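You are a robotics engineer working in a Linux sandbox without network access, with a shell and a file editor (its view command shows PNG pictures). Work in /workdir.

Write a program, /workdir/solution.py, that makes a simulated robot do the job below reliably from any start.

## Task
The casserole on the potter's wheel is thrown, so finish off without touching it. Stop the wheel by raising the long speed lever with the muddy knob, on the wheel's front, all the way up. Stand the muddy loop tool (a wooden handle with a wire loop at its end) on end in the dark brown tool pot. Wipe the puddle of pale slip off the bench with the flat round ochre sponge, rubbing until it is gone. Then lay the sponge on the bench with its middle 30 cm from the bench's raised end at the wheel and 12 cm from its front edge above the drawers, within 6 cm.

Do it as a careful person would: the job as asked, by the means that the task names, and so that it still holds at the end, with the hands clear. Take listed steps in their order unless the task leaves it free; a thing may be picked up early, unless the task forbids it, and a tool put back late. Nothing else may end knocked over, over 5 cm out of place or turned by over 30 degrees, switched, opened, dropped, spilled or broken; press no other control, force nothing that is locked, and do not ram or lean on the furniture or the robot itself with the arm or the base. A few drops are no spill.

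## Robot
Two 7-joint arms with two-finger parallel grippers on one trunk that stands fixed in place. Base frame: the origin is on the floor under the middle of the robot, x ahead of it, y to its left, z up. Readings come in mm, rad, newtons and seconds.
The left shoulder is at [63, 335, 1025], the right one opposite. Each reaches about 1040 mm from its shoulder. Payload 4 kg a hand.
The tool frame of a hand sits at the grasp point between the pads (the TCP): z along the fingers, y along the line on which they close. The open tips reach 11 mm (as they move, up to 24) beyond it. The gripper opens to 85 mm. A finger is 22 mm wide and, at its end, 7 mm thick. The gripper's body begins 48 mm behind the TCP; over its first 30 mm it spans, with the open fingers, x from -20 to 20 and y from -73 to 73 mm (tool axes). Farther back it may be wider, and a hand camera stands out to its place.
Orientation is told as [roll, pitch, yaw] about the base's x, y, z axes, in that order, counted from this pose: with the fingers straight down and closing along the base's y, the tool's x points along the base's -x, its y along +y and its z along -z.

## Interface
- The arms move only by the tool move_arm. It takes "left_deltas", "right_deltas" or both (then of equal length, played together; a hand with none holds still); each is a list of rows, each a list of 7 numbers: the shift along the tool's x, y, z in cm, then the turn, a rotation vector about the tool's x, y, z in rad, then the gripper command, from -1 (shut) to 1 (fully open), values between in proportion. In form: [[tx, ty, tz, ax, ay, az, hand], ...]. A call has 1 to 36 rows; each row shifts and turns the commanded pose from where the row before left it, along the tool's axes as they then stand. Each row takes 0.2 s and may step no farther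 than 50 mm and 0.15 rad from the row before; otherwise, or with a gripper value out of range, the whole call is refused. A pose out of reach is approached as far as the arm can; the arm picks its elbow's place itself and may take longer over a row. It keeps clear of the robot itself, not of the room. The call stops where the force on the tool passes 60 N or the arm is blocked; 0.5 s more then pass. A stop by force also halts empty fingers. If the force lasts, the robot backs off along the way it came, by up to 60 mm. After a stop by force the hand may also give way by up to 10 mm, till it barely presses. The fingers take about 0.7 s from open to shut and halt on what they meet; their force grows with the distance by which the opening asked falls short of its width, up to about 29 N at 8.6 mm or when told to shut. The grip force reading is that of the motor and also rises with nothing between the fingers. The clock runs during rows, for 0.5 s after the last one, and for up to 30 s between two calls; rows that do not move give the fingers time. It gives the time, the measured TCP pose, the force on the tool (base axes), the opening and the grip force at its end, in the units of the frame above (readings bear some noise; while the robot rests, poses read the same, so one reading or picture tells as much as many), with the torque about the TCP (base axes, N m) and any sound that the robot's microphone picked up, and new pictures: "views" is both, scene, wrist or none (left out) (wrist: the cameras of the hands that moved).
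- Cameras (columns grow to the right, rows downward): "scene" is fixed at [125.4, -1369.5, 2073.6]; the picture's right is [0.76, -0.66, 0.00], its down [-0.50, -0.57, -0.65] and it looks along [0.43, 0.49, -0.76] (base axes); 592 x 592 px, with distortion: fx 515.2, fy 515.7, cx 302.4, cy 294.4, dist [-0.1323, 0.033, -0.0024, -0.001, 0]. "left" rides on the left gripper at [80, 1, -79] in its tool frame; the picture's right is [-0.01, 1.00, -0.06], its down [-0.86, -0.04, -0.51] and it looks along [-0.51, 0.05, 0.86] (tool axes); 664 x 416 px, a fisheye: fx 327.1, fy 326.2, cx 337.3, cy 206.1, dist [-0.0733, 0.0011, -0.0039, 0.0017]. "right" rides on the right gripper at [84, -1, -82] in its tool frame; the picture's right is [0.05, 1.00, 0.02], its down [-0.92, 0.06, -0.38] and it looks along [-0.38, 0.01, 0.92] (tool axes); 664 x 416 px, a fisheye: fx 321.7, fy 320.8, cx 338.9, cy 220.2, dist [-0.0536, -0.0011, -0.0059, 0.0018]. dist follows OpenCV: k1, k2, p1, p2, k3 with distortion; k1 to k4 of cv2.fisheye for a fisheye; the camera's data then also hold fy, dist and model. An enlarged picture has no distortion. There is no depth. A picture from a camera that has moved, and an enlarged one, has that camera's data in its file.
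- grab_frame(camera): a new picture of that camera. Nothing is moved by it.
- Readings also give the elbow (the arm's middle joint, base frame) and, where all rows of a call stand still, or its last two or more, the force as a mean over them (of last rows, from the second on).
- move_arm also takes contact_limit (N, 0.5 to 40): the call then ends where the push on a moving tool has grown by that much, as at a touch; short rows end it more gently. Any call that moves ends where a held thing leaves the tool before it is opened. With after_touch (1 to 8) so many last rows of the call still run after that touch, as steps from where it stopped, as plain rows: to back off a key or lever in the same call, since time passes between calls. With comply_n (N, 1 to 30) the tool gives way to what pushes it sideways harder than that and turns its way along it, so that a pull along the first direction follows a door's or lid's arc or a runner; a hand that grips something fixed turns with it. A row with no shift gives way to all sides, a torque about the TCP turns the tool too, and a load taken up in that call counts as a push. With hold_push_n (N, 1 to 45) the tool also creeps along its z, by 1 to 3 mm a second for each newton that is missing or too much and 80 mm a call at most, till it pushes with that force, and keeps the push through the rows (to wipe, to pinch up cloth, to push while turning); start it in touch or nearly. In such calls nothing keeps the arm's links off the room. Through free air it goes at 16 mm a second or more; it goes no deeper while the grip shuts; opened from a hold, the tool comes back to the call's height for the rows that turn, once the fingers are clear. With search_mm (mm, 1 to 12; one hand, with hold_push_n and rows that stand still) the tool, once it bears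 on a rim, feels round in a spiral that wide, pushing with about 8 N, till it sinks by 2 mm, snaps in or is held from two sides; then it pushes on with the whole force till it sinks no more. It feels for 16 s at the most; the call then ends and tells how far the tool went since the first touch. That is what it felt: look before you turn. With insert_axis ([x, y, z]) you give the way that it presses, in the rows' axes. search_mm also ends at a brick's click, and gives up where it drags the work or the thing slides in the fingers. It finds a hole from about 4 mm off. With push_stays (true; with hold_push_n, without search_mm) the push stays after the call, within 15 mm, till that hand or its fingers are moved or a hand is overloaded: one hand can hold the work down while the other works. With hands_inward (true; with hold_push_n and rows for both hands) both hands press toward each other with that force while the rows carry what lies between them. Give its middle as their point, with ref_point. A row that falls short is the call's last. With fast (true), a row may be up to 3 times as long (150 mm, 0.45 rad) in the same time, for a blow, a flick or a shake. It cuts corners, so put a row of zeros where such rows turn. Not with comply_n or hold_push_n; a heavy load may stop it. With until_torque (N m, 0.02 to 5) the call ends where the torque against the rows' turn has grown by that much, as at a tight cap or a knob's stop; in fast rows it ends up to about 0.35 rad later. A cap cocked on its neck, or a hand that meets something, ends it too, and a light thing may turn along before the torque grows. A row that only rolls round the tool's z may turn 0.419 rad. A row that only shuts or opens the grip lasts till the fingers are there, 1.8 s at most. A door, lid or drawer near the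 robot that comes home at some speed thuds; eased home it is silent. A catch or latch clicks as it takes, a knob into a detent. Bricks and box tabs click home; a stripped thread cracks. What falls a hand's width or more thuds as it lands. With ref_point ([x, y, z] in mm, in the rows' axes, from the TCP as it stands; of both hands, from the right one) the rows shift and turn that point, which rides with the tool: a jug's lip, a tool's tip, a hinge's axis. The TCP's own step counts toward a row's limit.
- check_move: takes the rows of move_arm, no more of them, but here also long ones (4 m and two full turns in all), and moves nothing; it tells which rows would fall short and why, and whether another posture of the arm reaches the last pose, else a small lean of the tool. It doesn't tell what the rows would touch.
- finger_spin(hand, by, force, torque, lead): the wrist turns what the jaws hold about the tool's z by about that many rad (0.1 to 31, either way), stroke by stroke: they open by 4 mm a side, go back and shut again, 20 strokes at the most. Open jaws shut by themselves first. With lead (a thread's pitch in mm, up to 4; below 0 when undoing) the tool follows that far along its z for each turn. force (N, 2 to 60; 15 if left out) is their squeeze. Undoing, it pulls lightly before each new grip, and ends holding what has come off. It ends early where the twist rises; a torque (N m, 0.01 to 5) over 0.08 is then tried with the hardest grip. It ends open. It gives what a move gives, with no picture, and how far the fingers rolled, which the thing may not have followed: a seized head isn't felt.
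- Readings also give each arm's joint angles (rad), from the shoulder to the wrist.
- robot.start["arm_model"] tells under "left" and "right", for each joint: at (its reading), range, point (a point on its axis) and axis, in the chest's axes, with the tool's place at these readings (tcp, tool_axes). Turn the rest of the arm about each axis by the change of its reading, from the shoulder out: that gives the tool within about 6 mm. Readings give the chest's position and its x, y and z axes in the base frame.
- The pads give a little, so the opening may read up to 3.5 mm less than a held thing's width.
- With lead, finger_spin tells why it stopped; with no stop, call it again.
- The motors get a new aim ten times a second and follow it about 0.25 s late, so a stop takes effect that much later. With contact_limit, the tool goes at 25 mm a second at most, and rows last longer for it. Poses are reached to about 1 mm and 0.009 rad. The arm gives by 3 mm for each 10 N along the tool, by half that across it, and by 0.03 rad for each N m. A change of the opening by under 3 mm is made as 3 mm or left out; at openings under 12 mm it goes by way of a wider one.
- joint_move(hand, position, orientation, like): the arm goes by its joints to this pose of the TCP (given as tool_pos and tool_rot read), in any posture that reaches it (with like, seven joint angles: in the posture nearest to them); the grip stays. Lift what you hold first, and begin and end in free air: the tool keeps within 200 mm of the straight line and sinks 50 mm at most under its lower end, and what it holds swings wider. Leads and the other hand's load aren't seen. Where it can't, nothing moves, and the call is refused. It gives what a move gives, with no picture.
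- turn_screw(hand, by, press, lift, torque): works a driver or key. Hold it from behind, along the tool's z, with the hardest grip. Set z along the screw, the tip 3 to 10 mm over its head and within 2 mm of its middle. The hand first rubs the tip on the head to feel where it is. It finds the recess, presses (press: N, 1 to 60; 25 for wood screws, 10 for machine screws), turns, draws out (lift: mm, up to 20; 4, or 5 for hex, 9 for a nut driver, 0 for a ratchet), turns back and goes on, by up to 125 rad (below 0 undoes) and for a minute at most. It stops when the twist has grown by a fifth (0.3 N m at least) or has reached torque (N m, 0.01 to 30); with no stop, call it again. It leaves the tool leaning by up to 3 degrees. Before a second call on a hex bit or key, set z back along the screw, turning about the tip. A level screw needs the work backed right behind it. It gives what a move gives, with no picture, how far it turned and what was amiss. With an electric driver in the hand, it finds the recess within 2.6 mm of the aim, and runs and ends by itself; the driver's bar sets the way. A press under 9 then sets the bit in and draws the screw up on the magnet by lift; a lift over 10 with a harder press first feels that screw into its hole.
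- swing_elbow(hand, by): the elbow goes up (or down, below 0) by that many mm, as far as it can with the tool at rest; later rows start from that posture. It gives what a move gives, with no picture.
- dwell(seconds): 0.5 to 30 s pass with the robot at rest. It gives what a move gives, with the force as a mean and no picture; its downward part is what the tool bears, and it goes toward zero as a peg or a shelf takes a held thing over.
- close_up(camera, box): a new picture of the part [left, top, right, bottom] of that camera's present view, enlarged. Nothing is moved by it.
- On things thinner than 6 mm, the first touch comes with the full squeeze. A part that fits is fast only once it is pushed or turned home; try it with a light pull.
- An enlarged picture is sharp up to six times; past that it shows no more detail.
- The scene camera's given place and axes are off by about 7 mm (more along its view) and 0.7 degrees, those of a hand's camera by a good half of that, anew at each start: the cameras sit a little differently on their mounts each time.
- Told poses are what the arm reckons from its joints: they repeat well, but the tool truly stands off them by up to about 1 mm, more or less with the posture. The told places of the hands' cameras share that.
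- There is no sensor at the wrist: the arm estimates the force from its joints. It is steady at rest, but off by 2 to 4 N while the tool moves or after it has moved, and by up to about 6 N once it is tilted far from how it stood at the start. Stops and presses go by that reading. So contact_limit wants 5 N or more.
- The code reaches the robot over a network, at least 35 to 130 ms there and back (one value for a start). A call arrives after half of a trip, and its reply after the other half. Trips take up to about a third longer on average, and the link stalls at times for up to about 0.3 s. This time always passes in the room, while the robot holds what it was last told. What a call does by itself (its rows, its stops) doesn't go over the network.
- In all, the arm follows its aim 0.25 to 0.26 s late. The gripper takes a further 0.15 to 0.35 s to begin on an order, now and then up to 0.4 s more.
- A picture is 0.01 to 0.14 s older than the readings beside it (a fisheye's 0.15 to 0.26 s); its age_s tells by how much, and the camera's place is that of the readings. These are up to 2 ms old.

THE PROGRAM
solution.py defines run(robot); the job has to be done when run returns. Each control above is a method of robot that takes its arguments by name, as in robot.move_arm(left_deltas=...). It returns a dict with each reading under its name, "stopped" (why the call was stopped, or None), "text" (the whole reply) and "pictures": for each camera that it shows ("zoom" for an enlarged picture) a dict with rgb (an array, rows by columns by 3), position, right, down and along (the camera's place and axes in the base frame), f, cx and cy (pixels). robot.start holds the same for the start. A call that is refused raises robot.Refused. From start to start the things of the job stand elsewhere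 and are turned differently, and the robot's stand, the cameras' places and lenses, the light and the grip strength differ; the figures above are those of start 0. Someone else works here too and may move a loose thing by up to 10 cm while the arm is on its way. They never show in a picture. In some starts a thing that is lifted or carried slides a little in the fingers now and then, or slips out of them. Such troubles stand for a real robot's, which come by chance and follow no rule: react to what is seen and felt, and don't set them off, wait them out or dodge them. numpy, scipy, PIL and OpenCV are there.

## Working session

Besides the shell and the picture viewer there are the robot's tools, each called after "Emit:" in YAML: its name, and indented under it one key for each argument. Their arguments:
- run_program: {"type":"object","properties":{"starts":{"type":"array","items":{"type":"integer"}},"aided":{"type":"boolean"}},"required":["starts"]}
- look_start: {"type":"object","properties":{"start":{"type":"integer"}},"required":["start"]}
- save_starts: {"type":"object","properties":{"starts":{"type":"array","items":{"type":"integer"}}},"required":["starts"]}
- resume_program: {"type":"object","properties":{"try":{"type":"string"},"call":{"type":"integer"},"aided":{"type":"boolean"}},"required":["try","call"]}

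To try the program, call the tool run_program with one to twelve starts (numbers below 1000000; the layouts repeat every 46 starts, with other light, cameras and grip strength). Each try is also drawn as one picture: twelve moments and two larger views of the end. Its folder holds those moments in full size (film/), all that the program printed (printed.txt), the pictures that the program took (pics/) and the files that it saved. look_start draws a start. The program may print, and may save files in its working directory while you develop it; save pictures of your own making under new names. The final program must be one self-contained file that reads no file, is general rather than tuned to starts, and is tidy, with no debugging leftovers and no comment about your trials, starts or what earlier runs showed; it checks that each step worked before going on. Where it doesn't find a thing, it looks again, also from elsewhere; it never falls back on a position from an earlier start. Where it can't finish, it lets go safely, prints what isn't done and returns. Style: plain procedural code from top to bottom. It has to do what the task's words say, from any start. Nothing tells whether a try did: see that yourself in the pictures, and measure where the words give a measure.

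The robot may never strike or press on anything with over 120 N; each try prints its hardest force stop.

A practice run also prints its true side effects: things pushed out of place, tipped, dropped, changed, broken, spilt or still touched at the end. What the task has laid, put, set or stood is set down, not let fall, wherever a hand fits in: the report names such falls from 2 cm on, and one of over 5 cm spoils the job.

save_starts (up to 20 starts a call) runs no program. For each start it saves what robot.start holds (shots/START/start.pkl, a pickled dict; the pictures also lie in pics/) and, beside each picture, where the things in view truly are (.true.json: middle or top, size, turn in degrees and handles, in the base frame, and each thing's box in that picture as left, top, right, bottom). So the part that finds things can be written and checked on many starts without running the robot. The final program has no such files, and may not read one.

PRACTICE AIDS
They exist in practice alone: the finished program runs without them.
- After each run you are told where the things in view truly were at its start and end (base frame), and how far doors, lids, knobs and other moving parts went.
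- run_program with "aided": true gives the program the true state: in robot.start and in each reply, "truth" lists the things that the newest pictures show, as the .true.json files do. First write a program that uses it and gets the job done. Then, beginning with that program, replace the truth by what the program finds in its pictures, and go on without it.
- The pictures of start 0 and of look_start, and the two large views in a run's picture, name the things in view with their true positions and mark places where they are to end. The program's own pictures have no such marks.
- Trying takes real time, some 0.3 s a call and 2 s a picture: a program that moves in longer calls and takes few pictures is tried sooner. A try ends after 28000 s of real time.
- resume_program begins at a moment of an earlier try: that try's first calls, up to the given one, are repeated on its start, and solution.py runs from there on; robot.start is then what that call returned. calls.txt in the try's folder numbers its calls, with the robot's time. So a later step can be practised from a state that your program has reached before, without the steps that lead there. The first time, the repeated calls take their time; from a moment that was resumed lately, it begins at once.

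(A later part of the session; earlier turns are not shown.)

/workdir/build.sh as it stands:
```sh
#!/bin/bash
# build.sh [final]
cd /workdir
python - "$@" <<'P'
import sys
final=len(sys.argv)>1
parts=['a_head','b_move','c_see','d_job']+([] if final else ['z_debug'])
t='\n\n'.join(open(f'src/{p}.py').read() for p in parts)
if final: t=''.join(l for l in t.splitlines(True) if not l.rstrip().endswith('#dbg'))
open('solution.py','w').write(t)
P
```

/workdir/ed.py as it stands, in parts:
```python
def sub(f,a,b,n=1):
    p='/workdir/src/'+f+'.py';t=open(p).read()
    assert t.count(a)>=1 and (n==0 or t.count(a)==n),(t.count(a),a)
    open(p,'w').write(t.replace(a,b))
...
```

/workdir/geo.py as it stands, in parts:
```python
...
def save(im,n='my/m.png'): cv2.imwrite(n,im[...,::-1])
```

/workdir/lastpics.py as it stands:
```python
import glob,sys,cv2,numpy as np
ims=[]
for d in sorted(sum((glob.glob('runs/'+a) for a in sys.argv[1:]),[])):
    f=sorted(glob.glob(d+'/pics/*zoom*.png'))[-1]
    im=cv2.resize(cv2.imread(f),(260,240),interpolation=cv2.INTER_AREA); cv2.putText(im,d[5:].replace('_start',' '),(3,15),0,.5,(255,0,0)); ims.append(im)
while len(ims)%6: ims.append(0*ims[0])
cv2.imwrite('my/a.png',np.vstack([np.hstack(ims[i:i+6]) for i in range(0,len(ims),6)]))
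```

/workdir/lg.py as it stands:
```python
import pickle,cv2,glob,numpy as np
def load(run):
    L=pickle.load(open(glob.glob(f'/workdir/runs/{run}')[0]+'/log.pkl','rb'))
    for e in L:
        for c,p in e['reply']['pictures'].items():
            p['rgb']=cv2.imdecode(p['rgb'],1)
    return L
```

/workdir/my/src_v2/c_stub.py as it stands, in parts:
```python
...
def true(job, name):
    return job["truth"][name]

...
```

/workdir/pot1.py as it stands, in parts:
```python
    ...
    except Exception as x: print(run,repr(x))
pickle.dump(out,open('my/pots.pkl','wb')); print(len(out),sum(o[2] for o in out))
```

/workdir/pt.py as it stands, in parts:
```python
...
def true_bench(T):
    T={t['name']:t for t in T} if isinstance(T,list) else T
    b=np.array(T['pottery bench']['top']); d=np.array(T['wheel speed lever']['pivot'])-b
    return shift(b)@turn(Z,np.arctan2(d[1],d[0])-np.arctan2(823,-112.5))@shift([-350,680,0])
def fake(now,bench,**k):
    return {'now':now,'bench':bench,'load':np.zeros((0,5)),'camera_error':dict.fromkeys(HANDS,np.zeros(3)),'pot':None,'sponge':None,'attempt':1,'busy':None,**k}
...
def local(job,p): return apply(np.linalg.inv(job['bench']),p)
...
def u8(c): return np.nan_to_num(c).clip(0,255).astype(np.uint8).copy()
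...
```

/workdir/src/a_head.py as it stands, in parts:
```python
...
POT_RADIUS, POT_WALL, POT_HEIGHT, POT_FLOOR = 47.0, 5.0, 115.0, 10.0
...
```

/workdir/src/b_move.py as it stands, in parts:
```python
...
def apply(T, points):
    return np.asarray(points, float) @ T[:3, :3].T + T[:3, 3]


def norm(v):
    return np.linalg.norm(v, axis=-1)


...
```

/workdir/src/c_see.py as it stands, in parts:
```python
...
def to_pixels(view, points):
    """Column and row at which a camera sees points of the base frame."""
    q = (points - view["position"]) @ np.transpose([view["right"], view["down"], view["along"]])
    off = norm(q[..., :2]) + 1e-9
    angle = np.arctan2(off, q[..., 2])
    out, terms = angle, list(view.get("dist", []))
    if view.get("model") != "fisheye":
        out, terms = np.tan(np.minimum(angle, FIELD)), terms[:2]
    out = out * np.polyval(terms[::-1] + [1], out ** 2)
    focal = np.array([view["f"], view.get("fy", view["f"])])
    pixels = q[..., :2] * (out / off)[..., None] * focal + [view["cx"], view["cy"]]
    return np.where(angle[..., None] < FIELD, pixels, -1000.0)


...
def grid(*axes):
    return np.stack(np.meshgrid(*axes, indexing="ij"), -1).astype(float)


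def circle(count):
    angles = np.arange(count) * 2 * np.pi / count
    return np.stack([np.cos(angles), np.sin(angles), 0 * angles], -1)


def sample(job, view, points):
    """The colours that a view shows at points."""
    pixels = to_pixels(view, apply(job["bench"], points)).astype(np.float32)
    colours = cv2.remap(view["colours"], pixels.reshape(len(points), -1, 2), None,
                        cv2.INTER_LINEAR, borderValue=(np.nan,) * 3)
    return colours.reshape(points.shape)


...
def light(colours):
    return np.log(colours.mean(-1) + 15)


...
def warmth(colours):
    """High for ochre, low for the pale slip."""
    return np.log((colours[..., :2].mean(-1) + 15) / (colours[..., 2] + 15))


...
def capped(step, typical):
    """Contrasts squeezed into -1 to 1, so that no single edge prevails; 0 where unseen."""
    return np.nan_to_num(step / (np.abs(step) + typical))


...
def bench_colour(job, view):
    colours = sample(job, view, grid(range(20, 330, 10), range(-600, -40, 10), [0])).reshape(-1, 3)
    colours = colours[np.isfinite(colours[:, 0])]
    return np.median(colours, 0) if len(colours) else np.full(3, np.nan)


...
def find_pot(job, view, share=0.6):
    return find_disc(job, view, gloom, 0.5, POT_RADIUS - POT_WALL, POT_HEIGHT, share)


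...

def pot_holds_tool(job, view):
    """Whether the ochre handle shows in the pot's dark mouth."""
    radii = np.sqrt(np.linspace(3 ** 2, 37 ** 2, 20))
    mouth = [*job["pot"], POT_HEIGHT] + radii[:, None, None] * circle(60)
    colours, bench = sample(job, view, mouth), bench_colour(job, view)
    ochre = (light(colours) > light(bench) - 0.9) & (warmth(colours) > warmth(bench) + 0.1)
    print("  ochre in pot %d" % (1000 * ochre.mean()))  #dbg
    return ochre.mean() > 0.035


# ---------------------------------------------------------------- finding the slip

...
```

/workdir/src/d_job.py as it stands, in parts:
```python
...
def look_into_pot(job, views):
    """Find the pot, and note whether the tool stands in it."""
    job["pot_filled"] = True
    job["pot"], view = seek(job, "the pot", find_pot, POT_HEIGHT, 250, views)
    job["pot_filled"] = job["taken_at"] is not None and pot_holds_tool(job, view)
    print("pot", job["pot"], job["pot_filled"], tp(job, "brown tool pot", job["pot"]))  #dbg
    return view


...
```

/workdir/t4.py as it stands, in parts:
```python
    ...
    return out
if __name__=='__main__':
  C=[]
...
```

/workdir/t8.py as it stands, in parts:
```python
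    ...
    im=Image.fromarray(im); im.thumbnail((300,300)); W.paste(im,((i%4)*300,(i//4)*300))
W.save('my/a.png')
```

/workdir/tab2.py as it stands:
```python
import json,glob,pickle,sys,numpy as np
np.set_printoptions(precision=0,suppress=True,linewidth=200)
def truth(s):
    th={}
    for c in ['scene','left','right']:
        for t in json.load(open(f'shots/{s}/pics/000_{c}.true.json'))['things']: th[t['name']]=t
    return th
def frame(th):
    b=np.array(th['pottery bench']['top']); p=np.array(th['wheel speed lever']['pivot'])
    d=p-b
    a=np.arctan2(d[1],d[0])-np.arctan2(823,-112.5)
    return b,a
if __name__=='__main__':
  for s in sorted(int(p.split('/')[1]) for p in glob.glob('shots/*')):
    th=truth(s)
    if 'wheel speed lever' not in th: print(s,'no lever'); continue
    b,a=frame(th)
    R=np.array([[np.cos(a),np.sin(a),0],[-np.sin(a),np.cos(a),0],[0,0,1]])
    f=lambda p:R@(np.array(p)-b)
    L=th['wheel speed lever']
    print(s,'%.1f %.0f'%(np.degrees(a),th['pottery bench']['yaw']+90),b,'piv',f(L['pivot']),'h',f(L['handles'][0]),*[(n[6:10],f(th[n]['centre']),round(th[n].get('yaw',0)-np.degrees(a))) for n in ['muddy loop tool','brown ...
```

```bash
cd /workdir && cat > un.py <<'E'
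from pt import *
import json
from PIL import Image
def ubench(run):
    s=run.split('start')[1]
    TT={}
    for f in glob.glob(f'shots/{s}/pics/*.true.json'):
        T=json.load(open(f)); T=T if isinstance(T,list) else T.get('things',T)
        TT.update({t['name']:t for t in T})
    return true_bench(TT),TT
def vw(run,n):
    d=f'runs/{run}/pics/'
    s=json.load(open(d+n+'.json')); s={k:(np.array(v) if isinstance(v,list) else v) for k,v in s.items()}
    s['rgb']=np.array(Image.open(d+n+'.png').convert('RGB'))
    return dict(s,shot=s,camera='x',colours=s['rgb'].astype(np.float32))
def names(run): return sorted(f[:-4] for f in os.listdir(f'runs/{run}/pics') if f.endswith('png'))
E
cat > pot2.py <<'E'
from un import *
import sys
out=[]
for pre in ('029','036','037','042'):
  for d in sorted(glob.glob(f'runs/{pre}*')):
    run=d.split('/')[1]
    try: B,TT=ubench(run)
    except Exception as x: print(run,repr(x)); continue
    job=fake(None,B); p0=local(job,TT['brown tool pot']['centre'])[:2]
    L=[]
    for n in names(run):
        if 'zoom' in n or 'scene' in n or int(n[:3])<30: continue
        s=json.load(open(f'{d}/pics/{n}.json')); e=local(job,s['position'])
        if abs(norm(e-[*p0,115])-250)>14 or norm(e[:2]-p0)>110: continue
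        view=vw(run,n); p=find_pot(job,view)
        if p is None: continue
        q=(apply(B,[*p,115])-view['position'])@np.transpose([view['right'],view['down'],view['along']])
        if abs(q[0])>30 or abs(q[1]+45)>45: continue
        L.append([run,n,False,{'bench':B,'pot':p},{k:x for k,x in view.items() if k not in('colours','shot')},bench_colour(job,view)])
    if L and not run.endswith(('167016','82878')): L[-1][2]=len(L)>1
    out+=L
pickle.dump(out,open('my/pots2.pkl','wb')); print(len(out),sum(o[2] for o in out))
E
time python pot2.py
cat > pot3.py <<'E'
from pt import *
D=pickle.load(open('my/pots.pkl','rb'))+pickle.load(open('my/pots2.pkl','rb'))
for d in D: d[4]['colours']=d[4]['rgb'].astype(np.float32)
def top(d,r=55):
    return u8(sample(d[3],d[4],grid(d[3]['pot'][0]+np.arange(-r,r),d[3]['pot'][1]+np.arange(-r,r),[115])[:,:,0]))
def mouth(d):
    radii = np.sqrt(np.linspace(3 ** 2, 37 ** 2, 20))
    return sample(d[3],d[4],[*d[3]["pot"], POT_HEIGHT] + radii[:, None, None] * circle(60))
def old(d):
    c,b=mouth(d),d[5]
    return ((light(c) > light(b) - 0.9) & (warmth(c) > warmth(b) + 0.1)).mean()
F=np.array([d[2] for d in D])
def rep(f,show=False):
    s=np.array([f(d) for d in D]); e=np.flatnonzero(~F)[np.argsort(-s[~F])]; g=np.flatnonzero(F)[np.argsort(s[F])]
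    print('empty',(1000*s[e[:14]]).astype(int),'filled',(1000*s[g[:14]]).astype(int),'median',int(1000*np.median(s[F])))
    if show:
        from PIL import Image
        rows=[np.hstack([top(D[i]) for i in k]) for k in (e[:12],e[12:24],g[:12],g[12:24],g[len(g)//2:len(g)//2+12])]
        Image.fromarray(np.vstack(rows)).save('my/a.png')
        print([D[i][:2] for i in e[:6]],[D[i][:2] for i in g[:6]])
if __name__=='__main__': rep(old,True)
E
python pot3.py
```

```text
123 45
empty [94 58 46 44 15 11 10  9  7  6  5  5  5  5] filled [ 0  0 44 49 49 50 52 55 57 57 57 58 58 60] median 81
[['037_start42097', '096_right'], ['042_start167016', '053_right'], ['042_start167016', '113_right'], ['042_start167016', '079_right'], ['037_start39181', '052_right'], ('028_start1118', 40)] [['037_start104971', '112_right'], ['029_start45', '203_right'], ('028_start923', 72), ('041_start78', 330), ['042_start116061', '097_right'], ['037_start166124', '091_right']]
real	0m18.140s
user	0m15.895s
sys	0m1.996s
```

View /workdir/my/a.png

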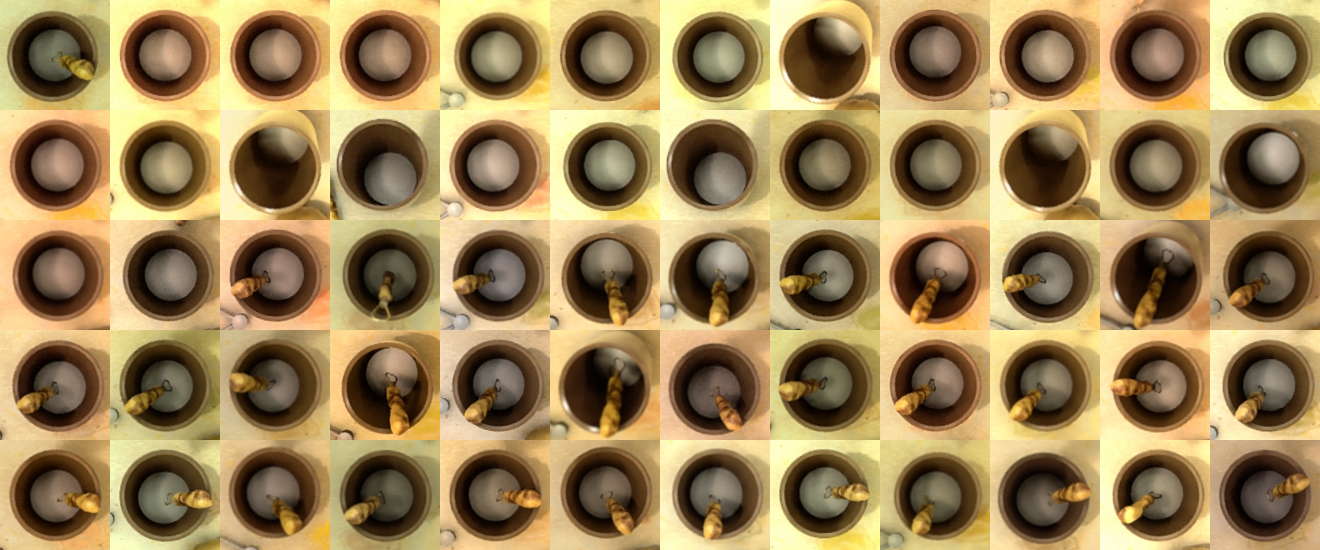

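```bash
cd /workdir && python - <<'E'
import pickle
D=pickle.load(open('my/pots2.pkl','rb'))
for d in D:
    if d[:2]==['037_start42097', '096_right']: d[2]=True
    if d[:2] in (['037_start104971', '112_right'], ['029_start45', '203_right']): d[2]=False
pickle.dump(D,open('my/pots2.pkl','wb'))
E
cat > pot4.py <<'E'
from pot3 import *
def spoke(measure,r0,r1,off,cap=None,w=3):
    def f(d):
        c=sample(d[3],d[4],[*d[3]["pot"], POT_HEIGHT] + np.arange(r0,r1)[:, None, None] * circle(90))
        m=ndimage.uniform_filter1d(np.nan_to_num(measure(c)),w,1,mode='wrap')
        ridge=m-np.maximum(np.roll(m,off,1),np.roll(m,-off,1))
        if cap: ridge=capped(ridge,cap)
        return ridge.mean(0).max()
    return f
if __name__=='__main__':
  for name,m in dict(warmth=warmth,glow=glow,light=light,wl=lambda c:warmth(c)+0.5*light(c),wl1=lambda c:warmth(c)+light(c)).items():
    for r0,r1,off in ((20,40,7),(15,40,8),(26,40,6)):
        print(name,r0,r1,off,end=' '); rep(spoke(m,r0,r1,off))
E
python pot4.py
```

```text
warmth 20 40 7 empty [41 39 39 38 38 38 36 36 35 35 34 34 34 34] filled [  5  26  65  66  67  71  74  77  77  88  91  95 107 108] median 251
warmth 15 40 8 empty [56 51 50 48 47 44 41 40 39 38 37 37 37 36] filled [ 29  47  69 134 140 145 159 162 178 188 191 194 201 202] median 350
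warmth 26 40 6 empty [44 43 42 39 38 37 36 36 36 36 36 34 34 34] filled [ 0  2  5  8 12 16 18 19 19 21 24 27 28 28] median 104
glow 20 40 7 empty [67 66 63 59 57 54 52 52 49 47 46 45 44 44] filled [ 44 158 181 193 200 213 221 228 236 245 264 272 287 295] median 466
glow 15 40 8 empty [94 93 81 80 78 78 74 68 66 63 63 62 59 58] filled [143 206 226 274 279 282 289 303 306 312 321 324 348 349] median 521
glow 26 40 6 empty [67 64 57 53 52 49 49 48 46 45 44 43 41 40] filled [ 20  64  71  76  78  94 104 122 124 129 132 132 134 148] median 313
light 20 40 7 empty [436 265 256 256 249 249 249 243 242 236 233 230 230 229] filled [531 533 579 583 636 636 643 647 675 695 704 705 708 709] median 1055
light 15 40 8 empty [496 367 314 312 304 302 300 296 295 290 287 285 285 284] filled [304 400 404 405 426 440 463 468 474 486 488 490 501 504] median 859
light 26 40 6 empty [355 249 249 220 219 217 215 215 210 209 202 199 198 197] filled [725 749 749 751 761 763 788 808 814 835 842 843 852 855] median 1157
wl 20 40 7 empty [170 115 112 105 102 101  97  96  96  94  94  92  92  91] filled [367 441 441 463 467 480 491 501 502 502 517 527 536 545] median 766
wl 15 40 8 empty [191 155 150 141 140 127 127 126 122 121 120 118 110 103] filled [420 447 451 459 478 480 494 506 523 531 536 560 565 570] median 774
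wl 26 40 6 empty [144 113  97  84  84  83  83  81  81  78  78  78  71  71] filled [307 323 351 377 378 380 392 400 425 431 447 451 457 461] median 666
wl1 20 40 7 empty [391 233 230 228 222 216 212 209 206 205 201 200 197 196] filled [804 815 830 835 838 907 920 929 942 946 954 954 955 957] median 1288
wl1 15 40 8 empty [443 315 282 280 275 271 257 257 251 249 243 242 242 242] filled [674 701 728 744 831 849 854 855 858 866 867 868 871 883] median 1181
wl1 26 40 6 empty [318 194 192 187 187 185 184 183 182 180 177 176 174 171] filled [726 737 782 815 829 845 860 862 867 877 894 915 918 928] median 1243
```

```bash
cd /workdir && cp -r src my/src_v3 && cat ed.py && python - <<'E'
s=open('src/c_see.py').read()
a=s.index('def pot_holds_tool'); b=s.index('# ---------------------------------------------------------------- finding the slip')
s=s[:a]+'''def pot_holds_tool(job, view):
    """Whether the leaning handle shows as a bright ochre spoke against the pot's inner wall."""
    wall = [*job["pot"], POT_HEIGHT] + np.arange(26, 40)[:, None, None] * circle(90)
    colours = sample(job, view, wall)
    ochre = warmth(colours) + light(colours)
    spokes = np.nan_to_num(ochre - np.maximum(np.roll(ochre, 6, 1), np.roll(ochre, -6, 1)))
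    print("  spoke in pot %.2f" % ndimage.uniform_filter1d(spokes.mean(0), 3, mode="wrap").max())  #dbg
    return ndimage.uniform_filter1d(spokes.mean(0), 3, mode="wrap").max() > 0.5


'''+s[b:]
open('src/c_see.py','w').write(s)
E
cat > pot5.py <<'E'
from pot3 import *
import io,contextlib
def f(d):
    b=io.StringIO()
    with contextlib.redirect_stdout(b): pot_holds_tool(d[3],d[4])
    return float(b.getvalue().split()[-1])
rep(f,True)
# robustness to pot offset
for off in ([3,0],[0,-3],[-4,3]):
    def g(d): return f([d[0],d[1],d[2],dict(d[3],pot=d[3]['pot']+off),d[4]])
    rep(g)
E
python pot5.py
```

```text
def sub(f,a,b,n=1):
    p='/workdir/src/'+f+'.py';t=open(p).read()
    assert t.count(a)>=1 and (n==0 or t.count(a)==n),(t.count(a),a)
    open(p,'w').write(t.replace(a,b))
def between(f,a,b,new):
    p='/workdir/src/'+f+'.py';t=open(p).read()
    i=t.index(a);j=t.index(b,i+1) if b else len(t)
    open(p,'w').write(t[:i]+new+t[j:])
empty [290 190 180 170 170 170 170 170 170 170 170 160 160 160] filled [710 720 740 800 810 820 830 840 840 850 860 900 900 900] median 1210
[('041_start66', 410), ('039_start7', 271), ('018_start76', 69), ('041_start50', 477), ('039_start22', 286), ('039_start22', 211)] [['036_start46457', '106_right'], ('041_start78', 330), ['037_start134521', '119_right'], ['036_start57739', '096_right'], ('039_start26', 387), ('031_start85', 80)]
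empty [240 220 200 200 190 190 190 190 190 180 180 180 180 180] filled [420 680 680 690 750 780 790 790 800 810 810 820 830 830] median 1070
empty [300 200 190 180 180 180 180 170 170 170 170 170 170 170] filled [610 650 740 770 790 800 800 810 820 830 830 850 860 860] median 1140
empty [270 190 170 170 170 150 150 150 150 140 140 140 140 140] filled [630 650 660 680 680 680 700 700 710 750 760 760 770 770] median 1260
```

View /workdir/my/a.png

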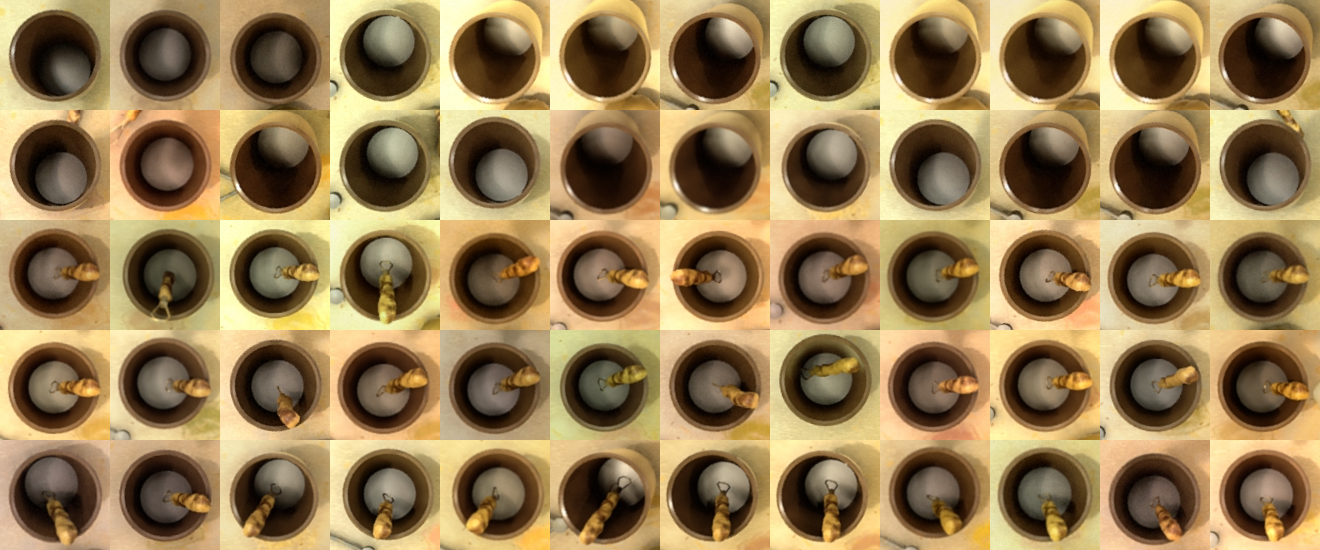

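```bash
cd /workdir && python -c "
from ed import *
sub('c_see','mode=\"wrap\").max() > 0.5','mode=\"wrap\").max() > 0.45')" && python lastpics.py '042*' && cat goal.py && grep -n "pot_holds_tool" mock.py; (timeout 550 python mock.py 32 45 | tail -8)
```

```text
import numpy as np,sys
out=[]
for a in sys.argv[1:]:
    k,tx,ty,a,sx,sy=map(float,a.split(','))
    a=np.radians(a+90);R=np.array([[np.cos(a),-np.sin(a)],[np.sin(a),np.cos(a)]])
    out.append('%d:%.0f'%(k,np.linalg.norm(np.array([tx-sx,ty-sy])+R@[-230,380])))
print(*out)
30:        S.tool_stays=lambda *a:True; S.pot_holds_tool=lambda *a:s.tool[2,0]<-.5; S.find_puddle=lambda *a:s.slip
32 DONE
45 DONE loop 7.2 pot 4.2
```

View /workdir/my/a.png

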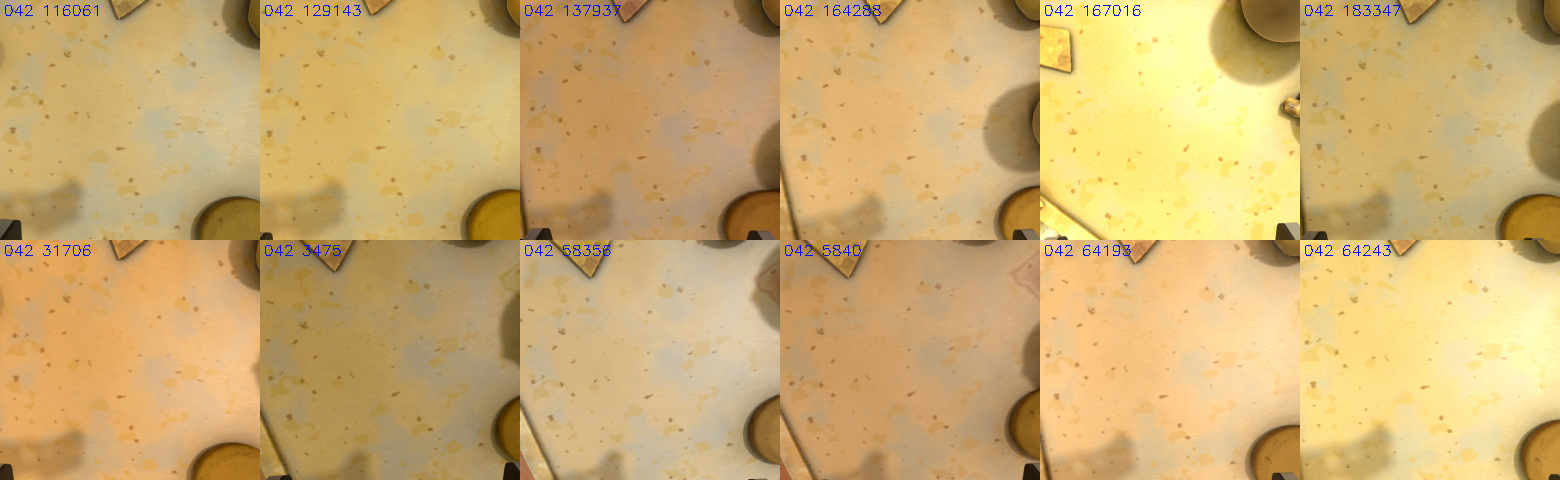

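```bash
cd /workdir && cat > tidy.py <<'E'
import ast,re
s=open('solution.py').read()
print('lines',s.count('\n'),'long',[i+1 for i,l in enumerate(s.split('\n')) if len(l)>100],'bad',re.findall(r'dbg|open\(|pickle|truth',s))
t=ast.parse(s)
names=[n.name for n in t.body if isinstance(n,(ast.FunctionDef,ast.ClassDef))]+[x.id for n in t.body if isinstance(n,ast.Assign) for g in n.targets for x in ast.walk(g) if isinstance(x,ast.Name)]
print('unused',[n for n in names if len(re.findall(r'\b'+n+r'\b',s))<2]); print(re.findall(r'print\(.*',s))
E
./build.sh final && python tidy.py && cp solution.py my/final_v4.py && python - <<'E'
from un import *
ims=[]
for run in ('042_start3475','042_start58356','042_start5840'):
    B,TT=ubench(run); job=fake(None,B)
    ns=[n for n in names(run) if 'zoom' not in n and 'scene' not in n and int(n[:3])>28]
    ims.append(np.vstack([u8(sample(job,vw(run,n),grid(range(440,0,-1),range(0,-440,-1),[0])[:,:,0])) for n in (ns[0],ns[-1])]))
Image.fromarray(np.hstack(ims)).save('my/a.png')
E
```

```text
lines 1514 long [] bad []
unused []
['print("The attempt failed:", mishap)', 'print("Not done: " + "; ".join(words for _, words in steps if words) if steps else "Done.")']
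```

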